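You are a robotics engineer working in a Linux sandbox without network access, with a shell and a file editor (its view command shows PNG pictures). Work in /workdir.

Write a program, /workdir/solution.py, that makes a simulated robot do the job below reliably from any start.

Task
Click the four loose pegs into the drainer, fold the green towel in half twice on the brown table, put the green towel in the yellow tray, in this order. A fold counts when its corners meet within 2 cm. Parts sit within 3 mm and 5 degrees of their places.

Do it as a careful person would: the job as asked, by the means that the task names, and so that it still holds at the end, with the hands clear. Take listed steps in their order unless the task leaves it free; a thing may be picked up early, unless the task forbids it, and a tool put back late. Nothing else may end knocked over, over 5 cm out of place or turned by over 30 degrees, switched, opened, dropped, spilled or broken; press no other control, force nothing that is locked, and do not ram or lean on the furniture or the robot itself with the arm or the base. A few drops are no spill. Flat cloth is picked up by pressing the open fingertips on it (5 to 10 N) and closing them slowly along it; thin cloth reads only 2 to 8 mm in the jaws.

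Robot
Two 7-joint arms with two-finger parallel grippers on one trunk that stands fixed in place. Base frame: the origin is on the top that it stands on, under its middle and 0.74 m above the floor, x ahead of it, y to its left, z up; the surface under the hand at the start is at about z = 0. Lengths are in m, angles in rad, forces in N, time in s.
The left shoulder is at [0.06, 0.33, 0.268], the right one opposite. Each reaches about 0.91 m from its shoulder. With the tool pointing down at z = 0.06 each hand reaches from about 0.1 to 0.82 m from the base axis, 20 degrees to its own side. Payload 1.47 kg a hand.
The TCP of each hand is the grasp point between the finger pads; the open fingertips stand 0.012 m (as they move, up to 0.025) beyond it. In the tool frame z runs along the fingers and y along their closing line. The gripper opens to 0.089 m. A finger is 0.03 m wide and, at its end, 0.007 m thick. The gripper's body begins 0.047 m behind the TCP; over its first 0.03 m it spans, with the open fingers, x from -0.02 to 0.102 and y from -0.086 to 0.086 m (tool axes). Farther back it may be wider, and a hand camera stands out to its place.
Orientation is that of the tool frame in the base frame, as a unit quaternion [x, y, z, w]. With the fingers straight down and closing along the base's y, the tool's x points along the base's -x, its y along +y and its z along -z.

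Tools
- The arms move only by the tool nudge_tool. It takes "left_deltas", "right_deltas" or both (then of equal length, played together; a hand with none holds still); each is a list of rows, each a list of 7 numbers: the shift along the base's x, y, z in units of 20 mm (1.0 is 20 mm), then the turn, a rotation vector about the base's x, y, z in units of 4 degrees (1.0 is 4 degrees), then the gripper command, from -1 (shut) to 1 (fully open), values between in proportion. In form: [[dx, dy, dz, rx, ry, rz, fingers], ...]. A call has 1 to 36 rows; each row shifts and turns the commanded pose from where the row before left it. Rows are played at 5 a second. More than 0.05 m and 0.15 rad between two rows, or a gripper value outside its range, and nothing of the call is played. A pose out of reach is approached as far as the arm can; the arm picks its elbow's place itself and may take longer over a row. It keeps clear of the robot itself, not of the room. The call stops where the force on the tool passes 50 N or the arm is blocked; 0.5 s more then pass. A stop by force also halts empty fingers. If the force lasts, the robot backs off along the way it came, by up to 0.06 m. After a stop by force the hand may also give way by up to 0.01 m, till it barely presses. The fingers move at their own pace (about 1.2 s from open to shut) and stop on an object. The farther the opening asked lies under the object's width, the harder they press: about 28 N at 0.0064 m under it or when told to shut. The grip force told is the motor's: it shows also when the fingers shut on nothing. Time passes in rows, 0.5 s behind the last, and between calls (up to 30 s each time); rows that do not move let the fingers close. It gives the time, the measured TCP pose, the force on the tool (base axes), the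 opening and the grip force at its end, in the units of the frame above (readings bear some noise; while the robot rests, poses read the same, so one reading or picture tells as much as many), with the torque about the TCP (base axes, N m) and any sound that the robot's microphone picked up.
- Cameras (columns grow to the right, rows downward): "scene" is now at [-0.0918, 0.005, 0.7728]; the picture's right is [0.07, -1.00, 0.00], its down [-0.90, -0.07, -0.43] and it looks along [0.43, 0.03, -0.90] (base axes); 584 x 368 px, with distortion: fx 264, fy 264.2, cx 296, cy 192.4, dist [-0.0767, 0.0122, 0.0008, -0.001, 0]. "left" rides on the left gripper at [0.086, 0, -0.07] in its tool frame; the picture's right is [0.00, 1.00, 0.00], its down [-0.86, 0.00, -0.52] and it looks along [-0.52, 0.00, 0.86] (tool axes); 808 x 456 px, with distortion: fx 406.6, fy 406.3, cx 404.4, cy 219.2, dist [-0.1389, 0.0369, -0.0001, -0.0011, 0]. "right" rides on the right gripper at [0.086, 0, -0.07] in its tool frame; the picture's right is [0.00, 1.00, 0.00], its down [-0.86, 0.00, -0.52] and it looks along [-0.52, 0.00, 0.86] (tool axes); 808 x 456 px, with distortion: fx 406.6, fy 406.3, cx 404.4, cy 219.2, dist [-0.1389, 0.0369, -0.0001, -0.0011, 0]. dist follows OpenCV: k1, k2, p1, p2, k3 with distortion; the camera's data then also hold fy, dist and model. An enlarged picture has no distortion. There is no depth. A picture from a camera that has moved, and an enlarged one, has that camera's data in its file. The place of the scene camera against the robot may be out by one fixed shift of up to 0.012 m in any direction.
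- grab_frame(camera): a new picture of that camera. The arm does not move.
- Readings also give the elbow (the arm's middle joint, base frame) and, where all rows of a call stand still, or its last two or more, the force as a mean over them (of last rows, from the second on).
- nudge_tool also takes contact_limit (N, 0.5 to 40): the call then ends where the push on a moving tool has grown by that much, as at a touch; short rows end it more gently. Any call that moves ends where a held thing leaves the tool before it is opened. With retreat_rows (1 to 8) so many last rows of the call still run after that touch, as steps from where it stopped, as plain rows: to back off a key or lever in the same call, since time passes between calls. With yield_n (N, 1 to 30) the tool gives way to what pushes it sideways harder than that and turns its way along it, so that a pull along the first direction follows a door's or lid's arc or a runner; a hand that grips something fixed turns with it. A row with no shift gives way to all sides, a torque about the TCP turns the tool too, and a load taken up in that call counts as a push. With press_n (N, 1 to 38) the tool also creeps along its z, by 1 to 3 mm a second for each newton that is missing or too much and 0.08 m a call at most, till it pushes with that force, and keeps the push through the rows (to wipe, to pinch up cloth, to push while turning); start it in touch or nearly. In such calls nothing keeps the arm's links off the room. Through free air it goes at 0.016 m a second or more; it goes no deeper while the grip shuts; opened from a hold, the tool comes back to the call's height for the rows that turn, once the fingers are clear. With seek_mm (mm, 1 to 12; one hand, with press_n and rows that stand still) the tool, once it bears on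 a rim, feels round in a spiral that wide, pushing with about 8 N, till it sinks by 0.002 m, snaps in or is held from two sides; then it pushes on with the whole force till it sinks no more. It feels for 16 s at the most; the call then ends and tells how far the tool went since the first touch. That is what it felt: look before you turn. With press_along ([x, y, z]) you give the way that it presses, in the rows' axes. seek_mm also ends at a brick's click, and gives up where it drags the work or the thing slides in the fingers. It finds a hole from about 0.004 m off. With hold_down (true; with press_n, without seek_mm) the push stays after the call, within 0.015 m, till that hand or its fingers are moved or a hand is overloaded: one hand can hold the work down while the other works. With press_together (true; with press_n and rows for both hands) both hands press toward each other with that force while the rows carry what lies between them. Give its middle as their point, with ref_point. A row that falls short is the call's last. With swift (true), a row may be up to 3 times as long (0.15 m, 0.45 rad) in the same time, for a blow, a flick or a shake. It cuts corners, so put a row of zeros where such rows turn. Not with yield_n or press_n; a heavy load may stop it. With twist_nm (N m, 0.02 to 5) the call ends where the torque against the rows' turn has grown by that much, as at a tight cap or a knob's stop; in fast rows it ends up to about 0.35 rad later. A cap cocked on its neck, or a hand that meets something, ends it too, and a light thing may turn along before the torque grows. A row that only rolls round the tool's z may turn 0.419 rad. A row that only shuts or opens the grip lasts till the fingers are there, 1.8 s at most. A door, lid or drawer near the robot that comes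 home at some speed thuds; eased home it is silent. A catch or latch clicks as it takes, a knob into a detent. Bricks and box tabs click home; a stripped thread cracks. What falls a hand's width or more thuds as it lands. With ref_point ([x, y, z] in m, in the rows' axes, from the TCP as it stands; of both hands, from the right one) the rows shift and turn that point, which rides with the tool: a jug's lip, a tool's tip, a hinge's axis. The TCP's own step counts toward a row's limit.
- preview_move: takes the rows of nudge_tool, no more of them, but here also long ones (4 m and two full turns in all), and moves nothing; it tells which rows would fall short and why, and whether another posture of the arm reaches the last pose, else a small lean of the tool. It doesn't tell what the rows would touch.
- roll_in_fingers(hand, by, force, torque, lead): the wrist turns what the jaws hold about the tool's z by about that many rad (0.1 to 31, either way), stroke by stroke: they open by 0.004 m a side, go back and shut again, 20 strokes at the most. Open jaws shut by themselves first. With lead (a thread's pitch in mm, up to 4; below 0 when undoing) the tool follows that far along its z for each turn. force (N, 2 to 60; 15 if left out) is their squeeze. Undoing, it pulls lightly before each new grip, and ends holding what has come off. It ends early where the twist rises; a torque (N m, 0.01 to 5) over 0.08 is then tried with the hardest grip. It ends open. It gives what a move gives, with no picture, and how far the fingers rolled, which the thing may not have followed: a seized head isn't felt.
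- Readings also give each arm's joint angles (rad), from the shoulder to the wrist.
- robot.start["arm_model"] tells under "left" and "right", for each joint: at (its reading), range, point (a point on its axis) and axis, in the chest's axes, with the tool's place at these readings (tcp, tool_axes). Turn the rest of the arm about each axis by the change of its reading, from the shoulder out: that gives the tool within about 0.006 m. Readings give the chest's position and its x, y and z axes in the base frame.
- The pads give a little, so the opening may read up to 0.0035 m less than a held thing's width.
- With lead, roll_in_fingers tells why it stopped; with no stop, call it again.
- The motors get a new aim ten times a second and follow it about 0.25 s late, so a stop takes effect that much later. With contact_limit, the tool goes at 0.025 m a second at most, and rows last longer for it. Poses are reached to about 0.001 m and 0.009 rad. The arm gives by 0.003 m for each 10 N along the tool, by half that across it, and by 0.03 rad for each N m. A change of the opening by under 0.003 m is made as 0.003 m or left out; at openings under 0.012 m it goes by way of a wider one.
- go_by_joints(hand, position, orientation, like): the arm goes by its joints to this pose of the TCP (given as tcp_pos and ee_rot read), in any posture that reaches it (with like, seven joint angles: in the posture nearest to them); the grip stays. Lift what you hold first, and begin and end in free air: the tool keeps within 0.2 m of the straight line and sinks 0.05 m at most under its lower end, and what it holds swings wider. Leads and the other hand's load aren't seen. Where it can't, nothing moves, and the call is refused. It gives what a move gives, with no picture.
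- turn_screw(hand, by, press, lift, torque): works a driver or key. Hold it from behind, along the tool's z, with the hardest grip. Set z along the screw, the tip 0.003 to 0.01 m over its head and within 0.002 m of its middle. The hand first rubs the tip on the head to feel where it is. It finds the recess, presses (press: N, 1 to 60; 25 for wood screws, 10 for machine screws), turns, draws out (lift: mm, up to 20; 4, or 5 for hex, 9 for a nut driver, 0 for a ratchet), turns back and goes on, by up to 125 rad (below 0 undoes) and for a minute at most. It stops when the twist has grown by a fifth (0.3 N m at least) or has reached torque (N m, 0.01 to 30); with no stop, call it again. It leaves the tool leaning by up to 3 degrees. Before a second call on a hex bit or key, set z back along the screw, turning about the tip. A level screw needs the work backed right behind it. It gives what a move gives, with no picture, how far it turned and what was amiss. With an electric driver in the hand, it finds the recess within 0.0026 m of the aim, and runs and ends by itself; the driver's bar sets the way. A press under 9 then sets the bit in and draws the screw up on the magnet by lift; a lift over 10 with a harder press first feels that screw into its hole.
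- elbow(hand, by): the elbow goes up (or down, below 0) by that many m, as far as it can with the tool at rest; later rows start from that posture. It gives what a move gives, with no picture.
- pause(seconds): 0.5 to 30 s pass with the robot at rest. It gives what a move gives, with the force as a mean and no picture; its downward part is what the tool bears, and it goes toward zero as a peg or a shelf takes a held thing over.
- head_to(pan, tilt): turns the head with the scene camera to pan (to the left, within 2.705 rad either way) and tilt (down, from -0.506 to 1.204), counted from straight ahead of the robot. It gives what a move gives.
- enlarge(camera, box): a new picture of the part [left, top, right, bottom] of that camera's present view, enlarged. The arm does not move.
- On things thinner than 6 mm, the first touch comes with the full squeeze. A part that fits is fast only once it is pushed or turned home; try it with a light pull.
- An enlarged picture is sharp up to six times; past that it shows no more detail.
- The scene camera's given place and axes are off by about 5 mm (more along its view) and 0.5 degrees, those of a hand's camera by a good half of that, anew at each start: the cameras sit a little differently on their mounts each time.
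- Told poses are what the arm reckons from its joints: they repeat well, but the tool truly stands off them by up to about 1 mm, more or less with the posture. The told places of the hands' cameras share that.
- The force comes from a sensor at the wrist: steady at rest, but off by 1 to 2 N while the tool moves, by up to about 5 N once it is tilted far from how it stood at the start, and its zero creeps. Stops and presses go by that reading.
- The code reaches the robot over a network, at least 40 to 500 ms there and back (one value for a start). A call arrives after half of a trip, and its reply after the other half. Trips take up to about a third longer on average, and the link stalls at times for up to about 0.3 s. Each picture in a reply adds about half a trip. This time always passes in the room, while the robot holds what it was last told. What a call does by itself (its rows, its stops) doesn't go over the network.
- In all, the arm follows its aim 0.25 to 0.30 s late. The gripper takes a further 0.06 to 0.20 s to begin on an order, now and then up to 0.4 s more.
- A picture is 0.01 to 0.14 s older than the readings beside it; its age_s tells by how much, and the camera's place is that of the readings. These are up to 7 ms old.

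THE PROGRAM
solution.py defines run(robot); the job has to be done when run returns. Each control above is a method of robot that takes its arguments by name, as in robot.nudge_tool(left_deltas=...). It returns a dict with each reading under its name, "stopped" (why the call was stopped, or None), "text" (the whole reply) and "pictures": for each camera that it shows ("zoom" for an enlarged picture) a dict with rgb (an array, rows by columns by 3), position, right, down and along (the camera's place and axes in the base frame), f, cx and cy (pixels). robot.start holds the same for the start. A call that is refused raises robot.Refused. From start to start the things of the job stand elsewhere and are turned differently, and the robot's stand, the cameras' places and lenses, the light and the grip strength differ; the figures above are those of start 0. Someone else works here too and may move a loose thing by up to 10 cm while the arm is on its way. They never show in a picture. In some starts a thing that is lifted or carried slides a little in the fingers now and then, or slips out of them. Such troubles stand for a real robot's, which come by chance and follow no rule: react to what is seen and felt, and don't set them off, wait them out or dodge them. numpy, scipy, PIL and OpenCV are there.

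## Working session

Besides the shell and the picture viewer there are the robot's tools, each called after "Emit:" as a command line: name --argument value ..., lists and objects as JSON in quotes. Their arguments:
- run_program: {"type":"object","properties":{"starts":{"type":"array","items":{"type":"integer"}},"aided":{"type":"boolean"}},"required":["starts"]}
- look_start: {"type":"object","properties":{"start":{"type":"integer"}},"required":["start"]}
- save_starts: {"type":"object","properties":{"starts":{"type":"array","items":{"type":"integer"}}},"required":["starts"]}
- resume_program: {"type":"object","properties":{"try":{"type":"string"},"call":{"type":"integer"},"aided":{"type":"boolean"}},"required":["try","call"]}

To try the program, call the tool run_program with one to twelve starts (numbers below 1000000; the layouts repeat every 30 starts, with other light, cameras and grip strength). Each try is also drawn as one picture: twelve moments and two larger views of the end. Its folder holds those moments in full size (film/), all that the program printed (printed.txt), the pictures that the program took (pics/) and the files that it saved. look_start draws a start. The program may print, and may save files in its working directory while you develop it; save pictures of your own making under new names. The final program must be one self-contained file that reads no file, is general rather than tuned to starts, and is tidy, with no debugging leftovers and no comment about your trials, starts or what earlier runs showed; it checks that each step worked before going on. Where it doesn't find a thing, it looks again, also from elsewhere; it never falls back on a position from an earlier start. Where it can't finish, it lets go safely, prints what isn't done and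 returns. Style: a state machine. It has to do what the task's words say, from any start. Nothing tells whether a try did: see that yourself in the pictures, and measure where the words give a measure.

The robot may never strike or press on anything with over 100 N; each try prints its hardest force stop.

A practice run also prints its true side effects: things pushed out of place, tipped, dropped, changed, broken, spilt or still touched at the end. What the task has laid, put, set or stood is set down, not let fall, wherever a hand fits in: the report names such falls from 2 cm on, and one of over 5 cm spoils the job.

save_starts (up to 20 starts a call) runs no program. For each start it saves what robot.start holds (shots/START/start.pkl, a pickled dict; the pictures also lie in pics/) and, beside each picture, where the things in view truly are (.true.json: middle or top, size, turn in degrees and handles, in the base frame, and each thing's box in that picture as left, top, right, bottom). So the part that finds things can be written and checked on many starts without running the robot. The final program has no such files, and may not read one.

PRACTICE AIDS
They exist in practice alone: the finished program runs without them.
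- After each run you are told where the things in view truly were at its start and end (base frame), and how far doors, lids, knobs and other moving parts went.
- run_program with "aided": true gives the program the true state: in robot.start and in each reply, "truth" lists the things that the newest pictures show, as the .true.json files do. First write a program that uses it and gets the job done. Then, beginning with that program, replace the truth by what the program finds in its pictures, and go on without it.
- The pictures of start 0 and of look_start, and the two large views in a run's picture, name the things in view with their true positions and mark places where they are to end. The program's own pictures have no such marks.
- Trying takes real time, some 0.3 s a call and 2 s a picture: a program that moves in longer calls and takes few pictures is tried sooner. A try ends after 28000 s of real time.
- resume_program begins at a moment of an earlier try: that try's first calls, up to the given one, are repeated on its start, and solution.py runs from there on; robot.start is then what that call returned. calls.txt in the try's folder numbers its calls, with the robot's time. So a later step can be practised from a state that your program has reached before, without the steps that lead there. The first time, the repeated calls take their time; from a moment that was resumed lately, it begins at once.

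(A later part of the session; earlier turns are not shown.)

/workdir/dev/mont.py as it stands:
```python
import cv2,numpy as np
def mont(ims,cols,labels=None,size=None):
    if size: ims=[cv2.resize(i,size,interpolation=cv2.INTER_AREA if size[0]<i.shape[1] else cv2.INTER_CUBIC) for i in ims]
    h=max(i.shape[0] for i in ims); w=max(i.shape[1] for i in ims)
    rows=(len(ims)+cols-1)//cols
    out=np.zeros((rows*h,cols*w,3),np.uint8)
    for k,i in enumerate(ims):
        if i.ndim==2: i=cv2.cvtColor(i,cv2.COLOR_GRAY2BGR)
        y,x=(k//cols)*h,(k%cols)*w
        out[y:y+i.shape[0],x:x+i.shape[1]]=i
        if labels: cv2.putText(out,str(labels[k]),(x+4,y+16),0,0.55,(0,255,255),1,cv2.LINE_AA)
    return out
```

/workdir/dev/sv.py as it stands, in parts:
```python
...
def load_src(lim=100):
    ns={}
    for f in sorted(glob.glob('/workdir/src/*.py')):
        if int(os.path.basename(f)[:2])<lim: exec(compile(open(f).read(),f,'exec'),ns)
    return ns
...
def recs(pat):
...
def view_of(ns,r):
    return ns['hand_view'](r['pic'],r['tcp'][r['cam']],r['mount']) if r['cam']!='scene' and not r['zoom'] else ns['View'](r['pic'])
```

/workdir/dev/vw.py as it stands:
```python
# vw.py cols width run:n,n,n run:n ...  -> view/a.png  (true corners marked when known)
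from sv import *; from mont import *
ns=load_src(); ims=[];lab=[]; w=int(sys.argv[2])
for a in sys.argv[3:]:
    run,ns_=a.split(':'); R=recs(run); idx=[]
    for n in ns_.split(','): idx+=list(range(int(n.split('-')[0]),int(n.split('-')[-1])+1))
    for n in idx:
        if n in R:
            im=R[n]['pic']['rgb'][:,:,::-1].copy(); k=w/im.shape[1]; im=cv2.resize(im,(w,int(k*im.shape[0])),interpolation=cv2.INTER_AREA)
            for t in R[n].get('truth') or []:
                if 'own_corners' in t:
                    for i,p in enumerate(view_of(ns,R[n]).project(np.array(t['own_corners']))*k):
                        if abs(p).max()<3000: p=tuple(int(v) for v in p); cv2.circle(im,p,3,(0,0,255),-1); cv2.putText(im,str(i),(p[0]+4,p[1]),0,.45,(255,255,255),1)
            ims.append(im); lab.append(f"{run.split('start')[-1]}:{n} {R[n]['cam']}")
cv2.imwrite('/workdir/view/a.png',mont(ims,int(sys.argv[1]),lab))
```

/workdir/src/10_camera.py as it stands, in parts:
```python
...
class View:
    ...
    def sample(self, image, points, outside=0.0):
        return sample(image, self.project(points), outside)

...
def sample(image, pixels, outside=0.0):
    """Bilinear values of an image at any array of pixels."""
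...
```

View /workdir/view/a.png

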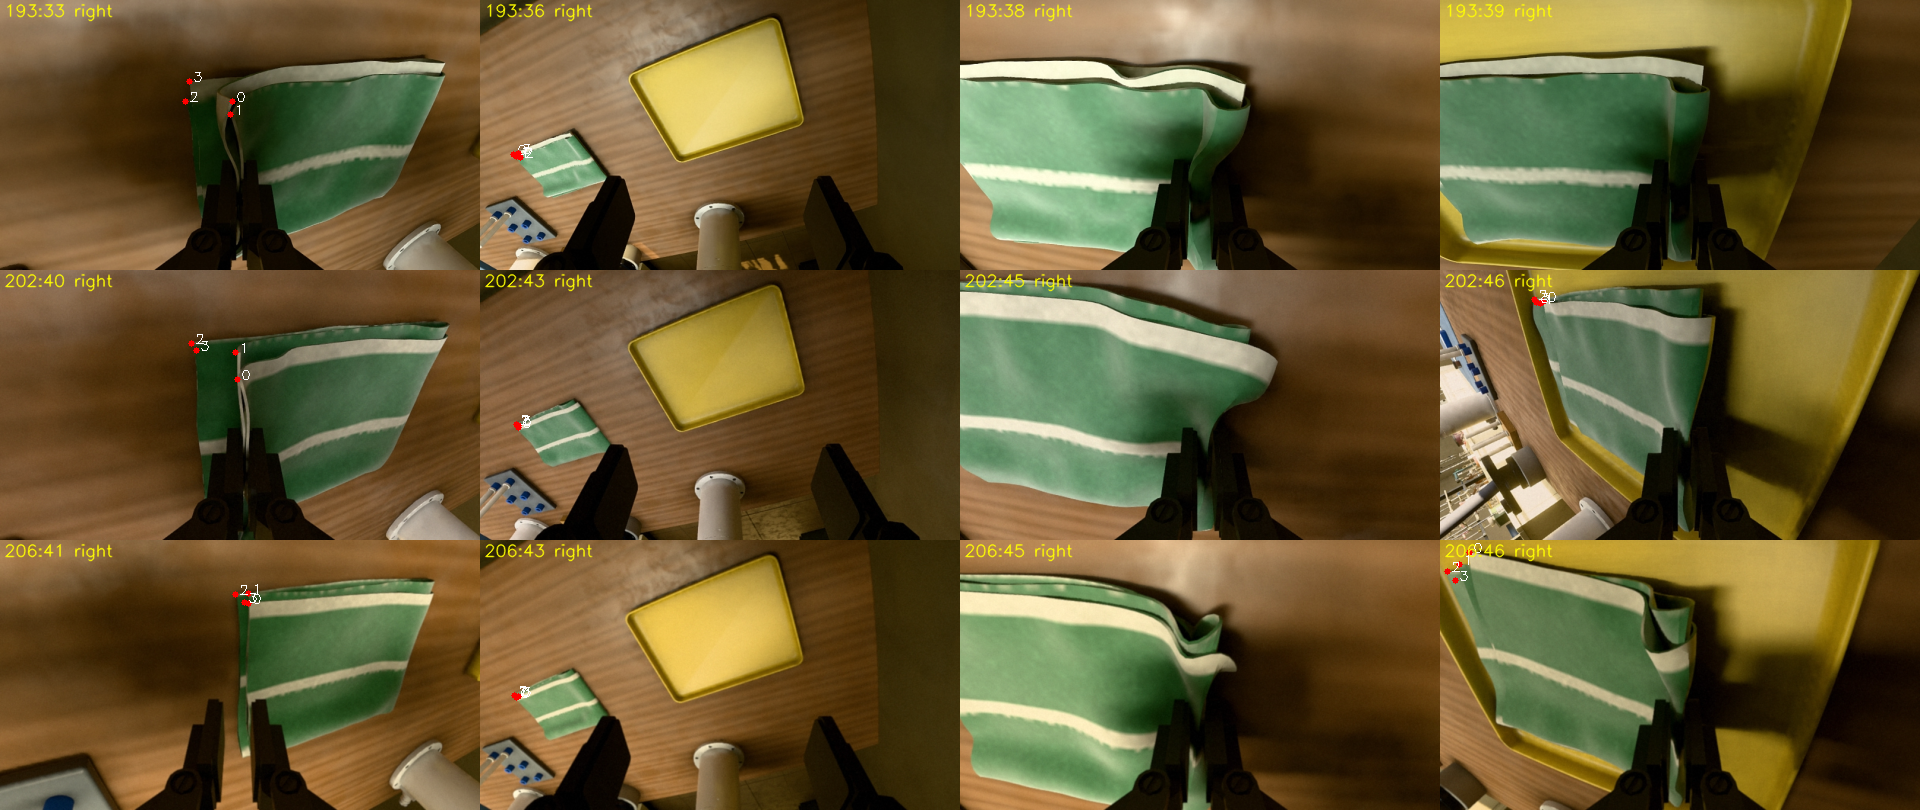

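```bash
cd /workdir/dev; cat > t_apex.py <<'E'
from sv import *; import numpy as np, cv2
from mont import *
ns=load_src(); globals().update(ns); ims=[]; lab=[]
for run,a,b in (('051_start193',34,37),('051_start195',38,41),('051_start202',41,44),('051_start206',41,44)):
    R=recs(run); C=np.array([t for t in R[a]['truth'] if 'own_corners' in t][0]['own_corners'])
    x=C[:,0].mean(); y=C[:,1].mean()-.18
    for n in (a,b):
        v=view_of(ns,R[n])
        # picture rectified on the vertical plane x = far hem
        Y,Z=np.meshgrid(np.arange(y+.09,y-.03,-.00025),np.arange(.045,-.015,-.00025))
        im=v.sample(v.rgb,np.stack([np.full_like(Y,x),Y,Z],-1))[:,:,::-1].copy()
        for z in (0,.01,.02): cv2.line(im,(440,int((.045-z)/.00025)),(480,int((.045-z)/.00025)),(0,0,255),1)
        ims.append(im); lab.append(f'{run[9:]}:{n} cam {np.round(v.position-[x,y,0],2)}')
cv2.imwrite('/workdir/view/a.png',mont(ims,4,lab))
E
python t_apex.py
```

```text
(no output)
```

View /workdir/view/a.png

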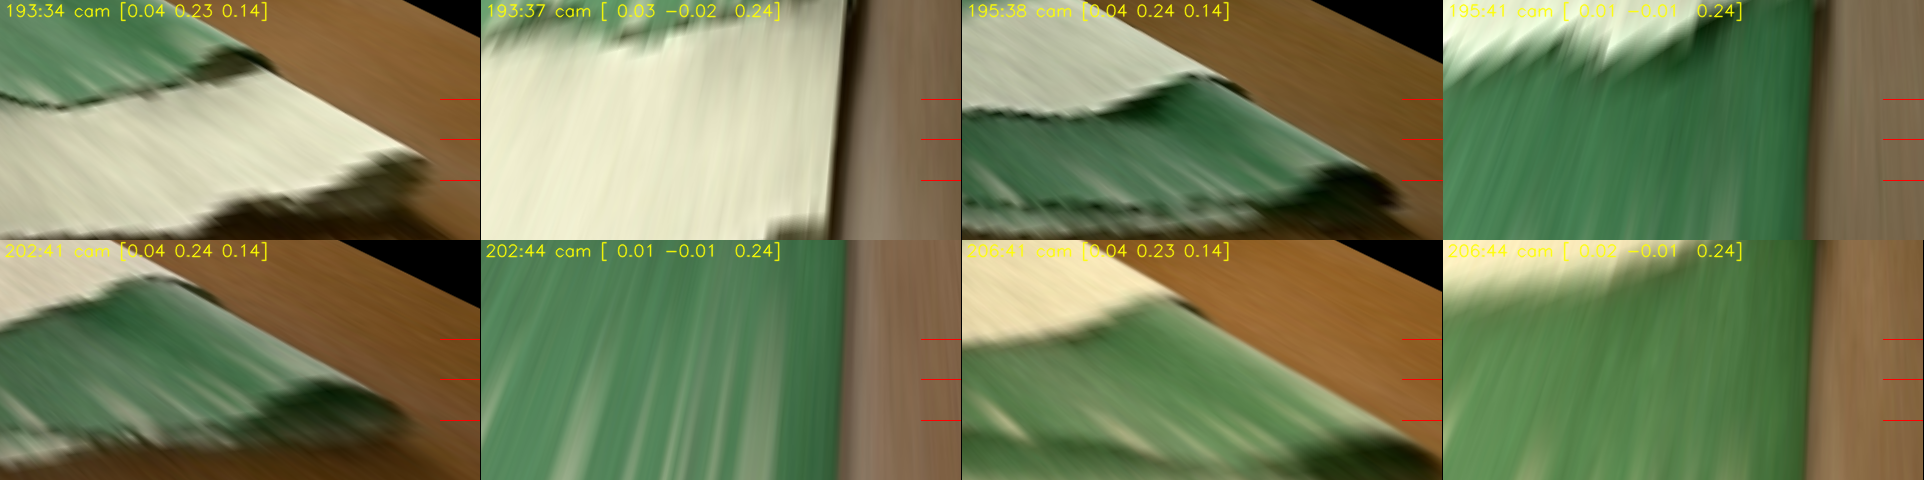

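```bash
cd /workdir; grep -hE " end (left|right)| edge " runs/051_start196/log.txt runs/051_start206/log.txt runs/051_start188/log.txt| cut -c1-130 | grep -B1 " end "; grep -h "stopped" runs/051*/log.txt | cut -c1-150; cd dev; python vw.py 6 320 $(for s in 184 185 186 188 195 196 200 202 206 209 190; do f=../runs/051_start$s/log.txt; n=$(awk '/state take_tail/{a=1} a&&/TRUTH/{print substr($3,2); exit}' $f); echo 051_start$s:$n,$((n+1)); done)
```

```text
c191 t342 v39 edge ([0.4362,-0.1184] 1.675 [0.3794,0.371]) 0.07367
c197 t351 v41 end left [0.4133,0.0699] stripe nan depth 0.188 inside -0.02314
c200 t355 v42 end right [0.4469,-0.308] stripe nan depth 0.216 inside 0.03178
c232 t418 v47 edge ([0.456,-0.1349] 1.565 [0.3809,0.3735]) 0.08536
c238 t427 v49 end left [0.4518,0.0556] stripe 0.1305 depth 0.224 inside -0.02083
c241 t431 v50 end right [0.4423,-0.3253] stripe nan depth 0.222 inside 0.02973
--
c143 t252 v29 edge ([0.4444,-0.0995] 1.533 [0.3766,0.3768]) 0.08366
c149 t260 v31 end left [0.4532,0.0887] stripe 0.131 depth 0.222 inside -0.002108
c152 t264 v32 end right [0.4365,-0.2876] stripe 0.1295 depth 0.22 inside 0.003266
c173 t304 v36 strip end right [0.3573,0.0283]
c177 t308 v37 strip end right [0.3526,-0.3329]
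--
c246 t410 v48 edge ([0.412,-0.1277] 1.65 [0.3764,0.3085]) 0.07496
c252 t417 v50 end left [0.3856,0.0591] stripe 0.1335 depth 0.196 inside 0.001539
c255 t420 v51 end right [0.4183,-0.316] stripe 0.1335 depth 0.212 inside 0.0178
c287 t472 v56 edge ([0.4302,-0.1247] 1.555 [0.3824,0.3795]) 0.08655
c293 t479 v58 end left [0.4245,0.0666] stripe 0.1415 depth 0.224 inside 0.0005343
c296 t482 v59 end right [0.4209,-0.3158] stripe 0.1405 depth 0.222 inside 0.003589
c317 t520 v63 strip end left [0.3329,-0.2428]
c321 t524 v64 strip end left [0.3382,0.1063]
c173 t380 v33 stopped stopped in row 2 (left hand): the held thing left the tool; the commanded pose is now the measured one
c226 t366 v45 stopped stopped in row 1 (left hand): the held thing left the tool; the commanded pose is now the measured one
c41 t72 v10 stopped stopped in row 12 (right hand): the held thing left the tool; the commanded pose is now the measured one
c41 t72 v10 SETBACK stopped in row 12 (right hand): the held thing left the tool; the commanded pose is now the measured one
c105 t185 v22 stopped stopped in row 5 (left hand): the held thing left the tool; the commanded pose is now the measured one
c36 t60 v10 stopped stopped in row 6 (right hand): the held thing left the tool; the commanded pose is now the measured one
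```

View /workdir/view/a.png

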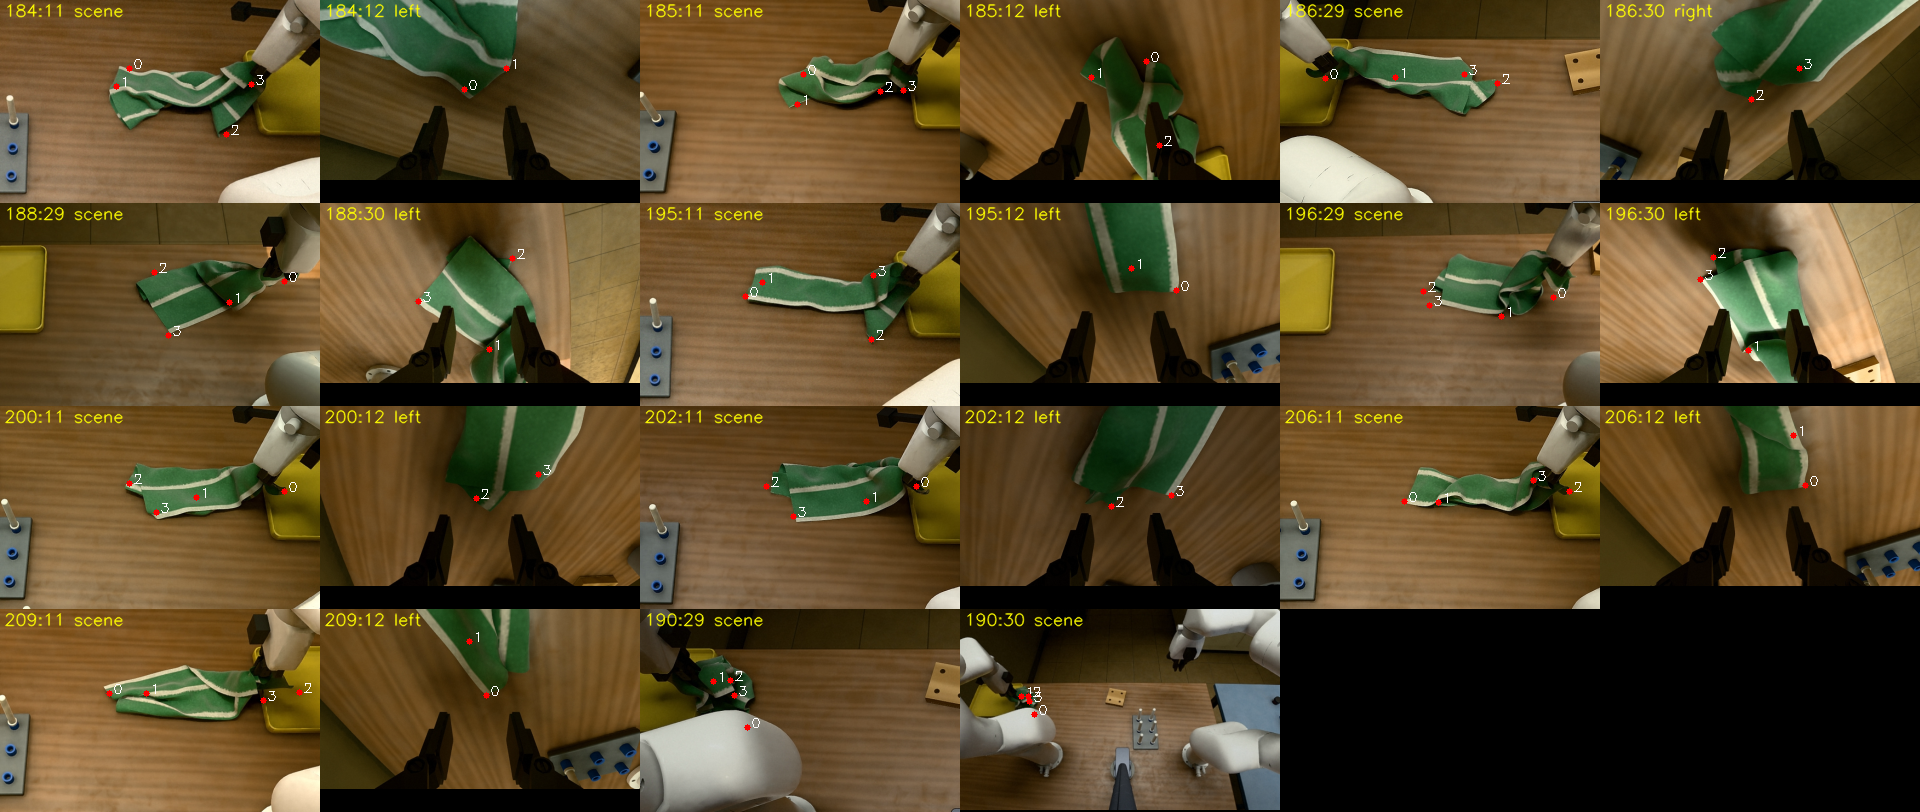

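```bash
cd /workdir; wc -l src/* dev/*.py; cat src/00_head.py src/10_camera.py
```

```text
    61 src/00_head.py
   164 src/10_camera.py
   228 src/20_motion.py
   203 src/30_things.py
   151 src/40_towel.py
    57 src/50_job.py
   139 src/55_pegs.py
   142 src/58_room.py
   244 src/60_spread.py
   200 src/65_fold.py
    31 src/90_run.py
     7 dev/build.py
    21 dev/chk1.py
     9 dev/crop.py
     4 dev/ed.py
    62 dev/fit_fingers.py
    18 dev/flow.py
    16 dev/folds.py
    29 dev/layouts.py
    70 dev/lib0.py
     7 dev/lst.py
    25 dev/mock.py
    22 dev/mock2.py
    29 dev/mock3.py
    12 dev/mont.py
   149 dev/old_65_fold.py
    38 dev/rec.py
    13 dev/res.py
    12 dev/show.py
    16 dev/sq.py
    41 dev/sv.py
    12 dev/t1.py
    14 dev/t_apex.py
    19 dev/t_cloth.py
    30 dev/t_corner.py
    21 dev/t_ear.py
    11 dev/t_heap.py
    22 dev/t_hem.py
     6 dev/t_lay.py
    40 dev/t_pegs.py
    14 dev/t_plan.py
    18 dev/t_str.py
    18 dev/t_survey.py
    16 dev/tr.py
    15 dev/vw.py
    58 dev/x_a.py
     3 dev/x_b.py
    33 dev/x_cloth.py
    47 dev/x_end.py
    11 dev/x_hem.py
    28 dev/x_line.py
    34 dev/x_pin2.py
    48 dev/x_pinch.py
    38 dev/x_re.py
    40 dev/x_s.py
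    19 dev/x_two.py
    11 dev/zc.py
  2846 total
"""Click four pegs into the drainer, spread and fold the towel twice, and lay it in the tray."""
import contextlib
import itertools
from collections import namedtuple
from functools import cached_property

import cv2
import numpy as np
from scipy import ndimage, optimize
from scipy.spatial.transform import Rotation

# ---------------------------------------------------------------- the robot (m, rad)
HANDS = ("left", "right")
SIDE = {"left": 1.0, "right": -1.0}
OTHER = {"left": "right", "right": "left"}
BASE = {hand: np.array([0.06, 0.33 * SIDE[hand]]) for hand in HANDS}
SHOULDER_Z = 0.268
WRIST_BACK, WRIST_ASIDE = 0.247, 0.076      # the wrist's middle, from the TCP
WRIST_RANGE = (0.21, 0.615)                 # its comfortable distances from the shoulder
UPPER_ARM, FOREARM = 0.298, 0.351
ELBOW_BACK = 0.14                           # how far the elbow may go behind the shoulder
MAX_OPENING = 0.089
ROW_SHIFT, ROW_TURN, MAX_ROWS = 0.02, np.radians(4.0), 36
UP = np.array([0.0, 0.0, 1.0])


class Setback(Exception):
    """A step did not work; the state machine looks again and decides how to go on."""


class Slipped(Setback):
    """What was held has left the fingers."""


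def wrap(angle):
    return (angle + np.pi) % (2 * np.pi) - np.pi


def unit(vector):
    return np.asarray(vector, float) / np.maximum(np.linalg.norm(vector, axis=-1, keepdims=True), 1e-9)


def heading(vector):
    return np.arctan2(vector[1], vector[0])


def direction(angle):
    return np.stack([np.cos(angle), np.sin(angle)], -1)


def across(vector):
    return np.asarray(vector)[..., 1::-1] * (-1.0, 1.0)


def at(xy, z):
    xy = np.asarray(xy, float)[..., :2]
    return np.concatenate([xy, np.broadcast_to(z, xy.shape[:-1])[..., None]], -1)


def distance(a, b):
    return float(np.linalg.norm(np.asarray(a, float) - np.asarray(b, float)))
# ---------------------------------------------------------------- cameras
CAMERA_PLACE = np.array([0.086, 0.0, -0.07])
CAMERA_AXES = np.array([[0.0, 1.0, 0.0], [-0.8564, 0.0, -0.5163], [-0.5163, 0.0, 0.8564]])
MOUNT_SPREAD = np.array([0.0016, 0.0016, 0.004, 0.004, 0.004, 0.004])
# Edges of a fully open finger as its camera sees them (tool axes), with the number of points taken on each.
FINGER_EDGES = (((0.015, 0.0521, -0.002), (0.015, 0.0521, 0.0087), 8),
                ((0.015, 0.0511, 0.0107), (0.015, 0.0481, 0.0107), 4),
                ((0.011, 0.0445, 0.0105), (-0.011, 0.0445, 0.0105), 10),
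                ((-0.0145, 0.0445, 0.0065), (-0.0145, 0.0445, -0.016), 10))


class View:
    """A picture with its camera's geometry; shift and turn (base axes) correct the told place and axes."""

    def __init__(self, picture, shift=0.0, turn=np.eye(3)):
        self.rgb = np.ascontiguousarray(picture["rgb"], np.uint8)
        self.shift, self.turn = shift, turn
        self.axes = np.array([picture[key] for key in ("right", "down", "along")], float) @ turn.T
        self.position = np.array(picture["position"], float) + shift
        self.focal = np.array([picture["f"], picture.get("fy", picture["f"])], float)
        self.centre = np.array([picture["cx"], picture["cy"]], float)
        self.dist = np.array(picture.get("dist", np.zeros(5)), float)
        self.size = np.array(self.rgb.shape[1::-1])

    def _distort(self, xy):
        k1, k2, p1, p2, k3 = self.dist
        x, y = xy[..., 0], xy[..., 1]
        r2 = np.minimum(x * x + y * y, 3.0)
        gain = 1 + r2 * (k1 + r2 * (k2 + r2 * k3))
        return np.stack([x * gain + 2 * p1 * x * y + p2 * (r2 + 2 * x * x),
                         y * gain + p1 * (r2 + 2 * y * y) + 2 * p2 * x * y], -1)

    def project_local(self, local):
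        depth = np.maximum(local[..., 2:], 1e-4)
        return self._distort(local[..., :2] / depth) * self.focal + self.centre

    def project(self, points):
        return self.project_local((np.asarray(points, float) - self.position) @ self.axes.T)

    def rays(self, pixels):
        seen = (np.asarray(pixels, float) - self.centre) / self.focal
        xy = seen.copy()
        for _ in range(12):
            xy += seen - self._distort(xy)
        return np.concatenate([xy, np.ones_like(xy[..., :1])], -1) @ self.axes

    def on_level(self, pixels, z=0.0):
        """Where the pixels' rays meet the level z, as x and y."""
        rays = self.rays(pixels)
        return self.position[:2] + rays[..., :2] * (z - self.position[2]) / np.minimum(rays[..., 2:], -1e-3)

    def shows(self, pixels, margin=0.0):
        return np.all((pixels >= margin) & (pixels <= self.size - 1 - margin), -1)

    def sample(self, image, points, outside=0.0):
        return sample(image, self.project(points), outside)

    @cached_property
    def colours(self):
        """Red, green and blue, lightly smoothed."""
        return cv2.split(cv2.GaussianBlur(self.rgb.astype(np.float32), (0, 0), 0.8))

    @cached_property
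    def edge_tensor(self):
        tones = [16 * np.sqrt(plane + 4) for plane in self.colours]
        du = [cv2.Sobel(plane, -1, 1, 0, scale=0.125) for plane in tones]
        dv = [cv2.Sobel(plane, -1, 0, 1, scale=0.125) for plane in tones]
        return cv2.merge([sum(a * b for a, b in zip(*pair)) for pair in ((du, du), (du, dv), (dv, dv))])

    def edge_match(self, points, tangents):
        """From -1 to 1 for each point of an outline: how well the picture shows an edge that runs its way."""
        pixels = self.project(points)
        run = self.project(points + 1e-3 * tangents) - pixels
        u, v = np.moveaxis(run / (np.linalg.norm(run, axis=-1, keepdims=True) + 1e-9), -1, 0)
        uu, uv, vv = np.moveaxis(sample(self.edge_tensor, pixels), -1, 0)
        along = np.maximum(uu * u * u + 2 * uv * u * v + vv * v * v, 0)
        over, along = np.sqrt(np.maximum(uu + vv - along, 0)), np.sqrt(along)
        return (over - along) / (over + along + 7.0)


def hand_view(picture, tcp, mount):
    """A hand camera's picture, tied to the TCP's reading; mount corrects the camera in its own axes."""
    told = View(picture)
    place = tcp + (CAMERA_AXES @ CAMERA_PLACE + mount[:3]) @ told.axes
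    return View(picture, place - told.position, Rotation.from_rotvec(mount[3:] @ told.axes).as_matrix())


def find_mount(view):
    """How a hand's camera truly sits, from the outline of its open fingers; None if that is not clear."""
    starts, ways, sides = (np.array(part) for part in zip(*[
        ((np.add(a, share * np.subtract(b, a))) * (1, side, 1), np.subtract(b, a) * (1, side, 1), side)
        for side in (-1, 1) for a, b, count in FINGER_EDGES for share in np.linspace(0, 1, count)]))

    def project(points, scaled):
        mount = scaled * MOUNT_SPREAD
        local = (points - CAMERA_PLACE) @ CAMERA_AXES.T - mount[:3]
        return view.project_local(local @ Rotation.from_rotvec(mount[3:]).as_matrix())

    pixels = project(starts, np.zeros(6))
    tangents = project(starts + 0.01 * ways, np.zeros(6)) - pixels
    normals = tangents[:, ::-1] * (-1, 1) * (sides / np.linalg.norm(tangents, axis=1))[:, None]
    grey = cv2.GaussianBlur(view.rgb.mean(2).astype(np.float32), (0, 0), 1.0)

    def rise(image, places):
        return sample(image, places + normals) - sample(image, places - normals)

    shifts = np.array(list(itertools.product(range(-30, 31), repeat=2)))[:, None]
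    votes = np.clip(rise(np.log(grey + 25), pixels + shifts), -0.1, 0.15)
    for side in (-1, 1):
        pixels[sides == side] += shifts[votes[:, sides == side].sum(1).argmax(), 0]
    steps = np.arange(-4, 4.01, 0.1)[:, None] * np.ones(len(pixels))
    for _ in range(3):
        rises = rise(grey, pixels + steps[..., None] * normals)
        edges = pixels + np.average(steps, 0, np.maximum(rises - 0.5 * rises.max(0), 1e-9))[:, None] * normals
        clear = rises.max(0) > 3
        fit = optimize.least_squares(lambda m: np.r_[((project(starts, m) - edges) * normals).sum(1)[clear] / 0.6, m],
                                     np.zeros(6), loss="soft_l1")
        pixels = project(starts, fit.x)
    good = np.sum(np.abs(fit.fun[:-6]) < 1.5) > 0.62 * len(clear) and np.abs(fit.x).max() < 4.5
    return fit.x * MOUNT_SPREAD if good else None


def sample(image, pixels, outside=0.0):
    """Bilinear values of an image at any array of pixels."""
    flat = np.clip(pixels, -1e4, 1e4).reshape(-1, 2).astype(np.float32)
    count = len(flat)
    flat = np.resize(flat, (-(-count // 1024), 1024, 2))
    values = cv2.remap(image, flat, None, cv2.INTER_LINEAR, borderValue=(outside,) * 4)
    return values.reshape((-1,) + image.shape[2:])[:count].reshape(pixels.shape[:-1] + image.shape[2:])


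class Grid:
    """A map of part of the table: columns run along x, rows along y."""

    def __init__(self, low, high, step):
        self.low, self.step = np.array(low, float), step
        counts = np.ceil((np.array(high) - self.low) / step).astype(int) + 1
        self.xy = self.low + step * np.stack(np.meshgrid(np.arange(counts[0]), np.arange(counts[1])), -1)
        self.shape = self.xy.shape[:2]

    def level(self, z):
        return np.concatenate([self.xy, np.full(self.shape + (1,), z)], -1)

    def cell(self, xy):
        return (np.asarray(xy, float) - self.low) / self.step

    def place(self, cell):
        return self.low + self.step * np.asarray(cell, float)


def climb(score, start, steps, rounds=4, reach=2):
    """Maximises score (of an array of parameter sets) on ever finer grids; gives the parameters and their score."""
    best, steps = np.array(start, float), np.array(steps, float)
    for _ in range(rounds):
        trials = best + steps * np.array(list(itertools.product(range(-reach, reach + 1), repeat=len(best))))
        scores = score(trials)
        best, steps, reach = trials[scores.argmax()], steps / 2, min(reach, 2)
    return best, float(scores.max())


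def peaks(values, radius, count):
    """Cells (column, row) of the highest local maxima of a map."""
    rows, columns = np.nonzero((values == ndimage.maximum_filter(values, 2 * radius + 1)) & (values > 0))
    return np.stack([columns, rows], 1)[np.argsort(-values[rows, columns])[:count]]
```

```bash
cd /workdir; cat src/20_motion.py src/50_job.py src/90_run.py
```

```text
# ---------------------------------------------------------------- moving the arms
class Pose(namedtuple("Pose", "p az lean", defaults=(np.zeros(2),))):
    """The TCP's place; az: where the hand's camera side points; lean: where to and how far the fingers slant."""

    def rotation(self):
        return slant(self.lean) * Rotation.from_euler("yz", [np.pi, self.az - np.pi])


def slant(lean):
    return Rotation.from_rotvec(at(-across(lean), 0.0))


def radial(hand, point):
    """Direction from the arm's base to a point."""
    return heading(np.asarray(point)[:2] - BASE[hand])


def lean_needed(hand, place):
    """The least outward lean (inward below zero) that keeps the wrist well within reach and the elbow off the wall."""
    leans = np.radians(sorted(range(-44, 61, 2), key=abs))
    out = distance(place[:2], BASE[hand]) - WRIST_BACK * np.sin(leans) - WRIST_ASIDE * np.cos(leans)
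    up = place[2] - SHOULDER_Z + WRIST_BACK * np.cos(leans) - WRIST_ASIDE * np.sin(leans)
    wrist = np.hypot(out, up)
    spread = np.arccos(np.clip((UPPER_ARM ** 2 + wrist ** 2 - FOREARM ** 2) / (2 * UPPER_ARM * wrist), -1, 1))
    elbow = UPPER_ARM * np.cos(np.arctan2(up, out) + spread)
    return leans[np.argmin(np.abs(wrist - np.clip(wrist, *WRIST_RANGE)) + np.maximum(-ELBOW_BACK - elbow, 0))]


def easy(hand, place, az=None):
    """A pose at that place, as upright as the arm's reach allows; unless told, the camera points outward."""
    place, outward = np.asarray(place, float), radial(hand, place)
    return Pose(place, outward if az is None else az, lean_needed(hand, place) * direction(outward))


def raised(hand, pose, z):
    """The pose at another height, leaning as much more as the arm needs there."""
    return Pose(at(pose.p, z), pose.az, pose.lean + easy(hand, at(pose.p, z)).lean)


def unwound(hand, pose):
    """The same pose, its azimuth counted so that the last joint never has to pass its stop."""
    outward = radial(hand, pose.p)
    return pose._replace(az=outward + wrap(pose.az - outward))


def blend(a, b, share):
    return Pose(*(x + (y - x) * share for x, y in zip(a, b)))


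def swing(hand, start, end, count=None):
    """Poses that lead from start to end round the arm's own base instead of across it."""
    first, turn = radial(hand, start.p), wrap(radial(hand, end.p) - radial(hand, start.p))
    count = count or int(abs(turn) / 0.45) + 1
    end, poses = unwound(hand, end), []
    for share in np.arange(1, count + 1) / count:
        reach = np.interp(share, (0, 1), [distance(pose.p[:2], BASE[hand]) for pose in (start, end)])
        pose = blend(start, end, share)
        poses.append(pose._replace(p=at(BASE[hand] + reach * direction(first + share * turn), pose.p[2])))
    return poses


class Arms:
    """The robot's controls, with the newest readings kept."""

    def __init__(self, robot):
        self.robot = robot
        self.reading = robot.start
        self.heard = ""
        self.mount = {hand: np.zeros(6) for hand in HANDS}
        self.asked = {hand: 0.0 if self.squeeze(hand) > 3 else self.opening(hand) for hand in HANDS}

    def call(self, control, **arguments):
        try:
            reply = getattr(self.robot, control)(**arguments)
        except self.robot.Refused as refusal:
            raise Setback(f"{control} was refused: {refusal}") from None
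        if "left_tcp_pos" in reply:
            self.reading = reply
        self.heard += str(reply.get("heard", ""))
        return reply

    # readings
    def place(self, hand):
        return np.array(self.reading[hand + "_tcp_pos"], float)

    def rotation(self, hand):
        return Rotation.from_quat(self.reading[hand + "_ee_rot"])

    def force(self, hand):
        return np.array(self.reading[hand + "_ft_force"], float)

    def opening(self, hand):
        return float(self.reading[hand + "_gripper_width"])

    def squeeze(self, hand):
        return float(self.reading[hand + "_grasp_force"])

    def pose(self, hand):
        place, fingers = self.place(hand), self.rotation(hand).apply(UP)
        lean = unit(fingers[:2]) * np.arctan2(np.hypot(*fingers[:2]), -fingers[2])
        az = heading((slant(lean).inv() * self.rotation(hand)).apply((1.0, 0.0, 0.0)))
        wound = radial(hand, place) + SIDE[hand] * self.reading[hand + "_joint angles"][6]
        return Pose(place, wound + wrap(az - wound), lean)

    # pictures
    def picture(self, camera):
        return self.call("grab_frame", camera=camera)["pictures"][camera]

    def look(self, camera):
        picture = self.picture(camera)
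        return hand_view(picture, self.place(camera), self.mount[camera]) if camera in HANDS else View(picture)

    def enlarge(self, camera, view, points, margin):
        """An enlarged picture of the part of the present view that holds the points."""
        pixels = view.project(points)
        low = np.clip(pixels.min(0) - margin, 0, view.size - 24)
        high = np.clip(pixels.max(0) + margin, low + 20, view.size - 1)
        reply = self.call("enlarge", camera=camera, box=[int(v) for v in (*low, *high)])
        return View(reply["pictures"]["zoom"], view.shift, view.turn)

    # moves
    def _rows(self, ways, step):
        """Rows that take each hand through its poses, all hands in step."""
        tracks = {hand: [self.pose(hand)] for hand in ways}
        for stage in zip(*ways.values()):
            legs = {hand: (tracks[hand][-1], unwound(hand, pose)) for hand, pose in zip(ways, stage)}
            length = max(max(distance(a.p, b.p) / step, np.hypot(b.az - a.az, distance(a.lean, b.lean)) / (3.2 * step))
                         for a, b in legs.values())
            count = max(1, int(np.ceil(length - 0.02)))
            for hand, (a, b) in legs.items():
                tracks[hand] += [blend(a, b, k / count) for k in range(1, count + 1)]
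        rows = {}
        for hand, track in tracks.items():
            turns = [self.rotation(hand)] + [pose.rotation() for pose in track[1:]]
            fingers = self.fingers(self.asked[hand])
            rows[hand] = [[*((b.p - a.p) / ROW_SHIFT), *((s * r.inv()).as_rotvec() / ROW_TURN), fingers]
                          for a, b, r, s in zip(track, track[1:], turns, turns[1:])]
        return rows

    @staticmethod
    def fingers(opening):
        return float(np.clip(2 * opening / MAX_OPENING - 1, -1, 1))

    def play(self, rows, **options):
        """Plays rows; tells whether they ended at a touch that was asked for."""
        for first in range(0, len(next(iter(rows.values()))), MAX_ROWS):
            part = {hand + "_deltas": np.array(part[first:first + MAX_ROWS], float).tolist()
                    for hand, part in rows.items()}
            reply = self.call("nudge_tool", **part, **options)
            if reply["stopped"]:
                if "as much as was asked" in reply["stopped"]:
                    return True
                raise (Slipped if "left the tool" in reply["stopped"] else Setback)(reply["stopped"])
        return False

    def travel(self, ways, step=0.045, openings=None, slack=0.004, **options):
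        """Moves one or both hands through lists of poses; tells whether a touch ended the move."""
        self.asked.update(openings or {})
        for _ in range(2):
            if self.play(self._rows(ways, step), **options):
                return True
            ways = {hand: way[-1:] for hand, way in ways.items() if distance(self.place(hand), way[-1].p) > slack}
            if not ways:
                return False
        raise Setback(f"the {' and '.join(ways)} hand fell short of its aim")

    def go(self, hand, *poses, opening=None, **options):
        return self.travel({hand: poses}, openings=None if opening is None else {hand: opening}, **options)

    def swing_to(self, hand, pose, *then, **options):
        return self.go(hand, *swing(hand, self.pose(hand), pose), *then, **options)

    def press(self, hand, force, rows, shift=(0.0, 0.0), **options):
        """Pushes straight down with that force, meanwhile shifting sideways."""
        row = [*(np.asarray(shift) / rows / ROW_SHIFT), 0, 0, 0, 0, self.fingers(self.asked[hand])]
        self.play({hand: [row] * rows}, press_n=force, press_along=[0, 0, -1], **options)

    def shifted(self, hand, shift):
        pose = self.pose(hand)
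        return pose._replace(p=pose.p + np.asarray(shift, float))

    def grip(self, openings):
        self.asked.update(openings)
        self.play({hand: [[0] * 6 + [self.fingers(opening)]] for hand, opening in openings.items()})

    def ease_fingers(self, towards, widths, **options):
        """Takes the fingers slowly through these openings; the finger on the side toward stays where it is."""
        self.asked.update({hand: widths[-1] for hand in towards})
        with contextlib.suppress(Slipped):
            self.play({hand: [[*(toward * (before - width) / 2 / ROW_SHIFT), 0, 0, 0, 0, self.fingers(width)]
                              for before, width in zip([widths[0], *widths], widths)]
                       for hand, toward in towards.items()}, **options)

    def steer(self, hand, steps):
        """Plays one row for each pair of a pose and an opening."""
        poses = [self.pose(hand)] + [unwound(hand, pose) for pose, _ in steps]
        turns = [self.rotation(hand)] + [pose.rotation() for pose in poses[1:]]
        self.asked[hand] = steps[-1][1]
        with contextlib.suppress(Slipped):
            self.play({hand: [[*((b.p - a.p) / ROW_SHIFT), *((s * r.inv()).as_rotvec() / ROW_TURN), self.fingers(opening)]
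                              for a, b, r, s, (_, opening) in zip(poses, poses[1:], turns, turns[1:], steps)]})

    def raise_elbows(self):
        """Brings an elbow that has drifted to the side, where there may be a wall, back over its arm."""
        for hand in HANDS:
            aside = across(direction(radial(hand, self.place(hand)))) @ (self.reading[hand + "_elbow"][:2] - BASE[hand])
            if abs(aside) > 0.08:
                was, tcp = np.array(self.reading[hand + "_elbow"]), self.place(hand)
                self.call("elbow", hand=hand, by=0.25)
                note("elbow", hand, aside, was, np.array(self.reading[hand + "_elbow"]), self.place(hand) - tcp)

    def reachable(self, ways):
        """Asks the robot whether the hands can go through these poses from where they are."""
        rows = self._rows(ways, 0.3)
        try:
            reply = self.call("preview_move", **{hand + "_deltas": np.array(part).tolist() for hand, part in rows.items()})
        except Setback:
            return False
        return "fall short" not in reply["text"]

    def take_posture(self, hand, pose):
        """Goes to a pose by the joints, into the posture with the elbow straight up."""
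        outward = radial(hand, pose.p)
        like = [-SIDE[hand] * outward, -0.5, 0.0, 2.1, 0.0, 1.4, SIDE[hand] * wrap(pose.az - outward)]
        reply = self.call("go_by_joints", hand=hand, position=pose.p.tolist(),
                          orientation=pose.rotation().as_quat().tolist(), like=like)
        if reply["stopped"]:
            raise Setback(reply["stopped"])
# ---------------------------------------------------------------- the job: looking round
def lookout(hand, x=0.42, y=0.28):
    return Pose(np.array([x, y * SIDE[hand], 0.38]), 0.0, np.radians([12, 0]))


class Worker:
    """What all states share: the arms, what has been found, and looking round."""

    def __init__(self, robot):
        self.arms = Arms(robot)
        self.table = self.tray = self.drainer = self.block = self.head_view = None
        self.calibrated = set()

    def begin(self):
        for hand in sorted(HANDS, key=lambda hand: -abs(self.arms.place(hand)[1])):
            self.arms.take_posture(hand, lookout(hand))
        self.arms.call("head_to", pan=0.0, tilt=1.12)
        return self.survey

    def calibrated_look(self, hand):
        """A picture with the fingers open, which also tells how the camera sits if that isn't known yet."""
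        arms = self.arms
        picture = arms.picture(hand)
        mount = None if hand in self.calibrated else find_mount(View(picture))
        if mount is not None:
            arms.mount[hand] = mount
            self.calibrated.add(hand)
        return hand_view(picture, arms.place(hand), arms.mount[hand])

    def look_round(self, x=0.42, y=0.28):
        """Pictures of the whole table from both hands, with open and with shut fingers, and from the head."""
        arms = self.arms
        for hand in HANDS:
            if distance(arms.place(hand), lookout(hand, x, y).p) > 0.01 or arms.opening(hand) < 0.085:
                arms.swing_to(hand, lookout(hand, x, y), opening=MAX_OPENING)
        arms.grip({hand: MAX_OPENING for hand in HANDS})
        views = [self.calibrated_look(hand) for hand in HANDS]
        arms.grip({hand: 0.012 for hand in HANDS})
        return views + [arms.look(camera) for camera in (*HANDS, "scene")]

    def note_drainer(self, drainer):
        """Keeps the drainer's pose, its sockets numbered as before."""
        if self.drainer is not None and abs(wrap(drainer.yaw - self.drainer.yaw)) > np.pi / 2:
            drainer = drainer._replace(yaw=drainer.yaw + np.pi)
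        self.drainer = drainer

    def survey_things(self):
        """Finds the table and what stands on it, looking again from elsewhere if something is missed."""
        for spot in ((0.42, 0.28), (0.36, 0.17), (0.40, 0.38)):
            views = self.look_round(*spot)
            self.table = self.table or find_table(views)
            tray, drainer = find_tray(views, self.table), find_drainer(views[:-1], self.table)
            if tray and drainer:
                self.tray, self.head_view = tray, views[-1]
                self.note_drainer(drainer)
                return views
        raise Setback("the tray or the drainer was not found")
# ---------------------------------------------------------------- the state machine
class Job(PegWorker):
    setbacks = 0

    def again(self, state, why):
        note("AGAIN", why)
        self.setbacks += 1
        return state if self.setbacks < 4 else None

    def pegs_done(self):
        print("pegs done")
        return None

    def work(self, state):
        while state:
            note("state", state.__name__)
            try:
                state = state()
            except Setback as setback:
                print("setback:", setback)
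                note("SETBACK", setback)
                self.setbacks += 1
                if self.arms.opening(self.hand or "left") > 0.005 and self.arms.asked[self.hand or "left"] == 0 or self.setbacks > 1:
                    return
                self.arms.go(self.hand, self.arms.pose(self.hand)._replace(p=at(self.arms.place(self.hand), CARRY_Z)))
                state = self.survey


def run(robot):
    job = Job(robot)
    job.work(job.begin)
```

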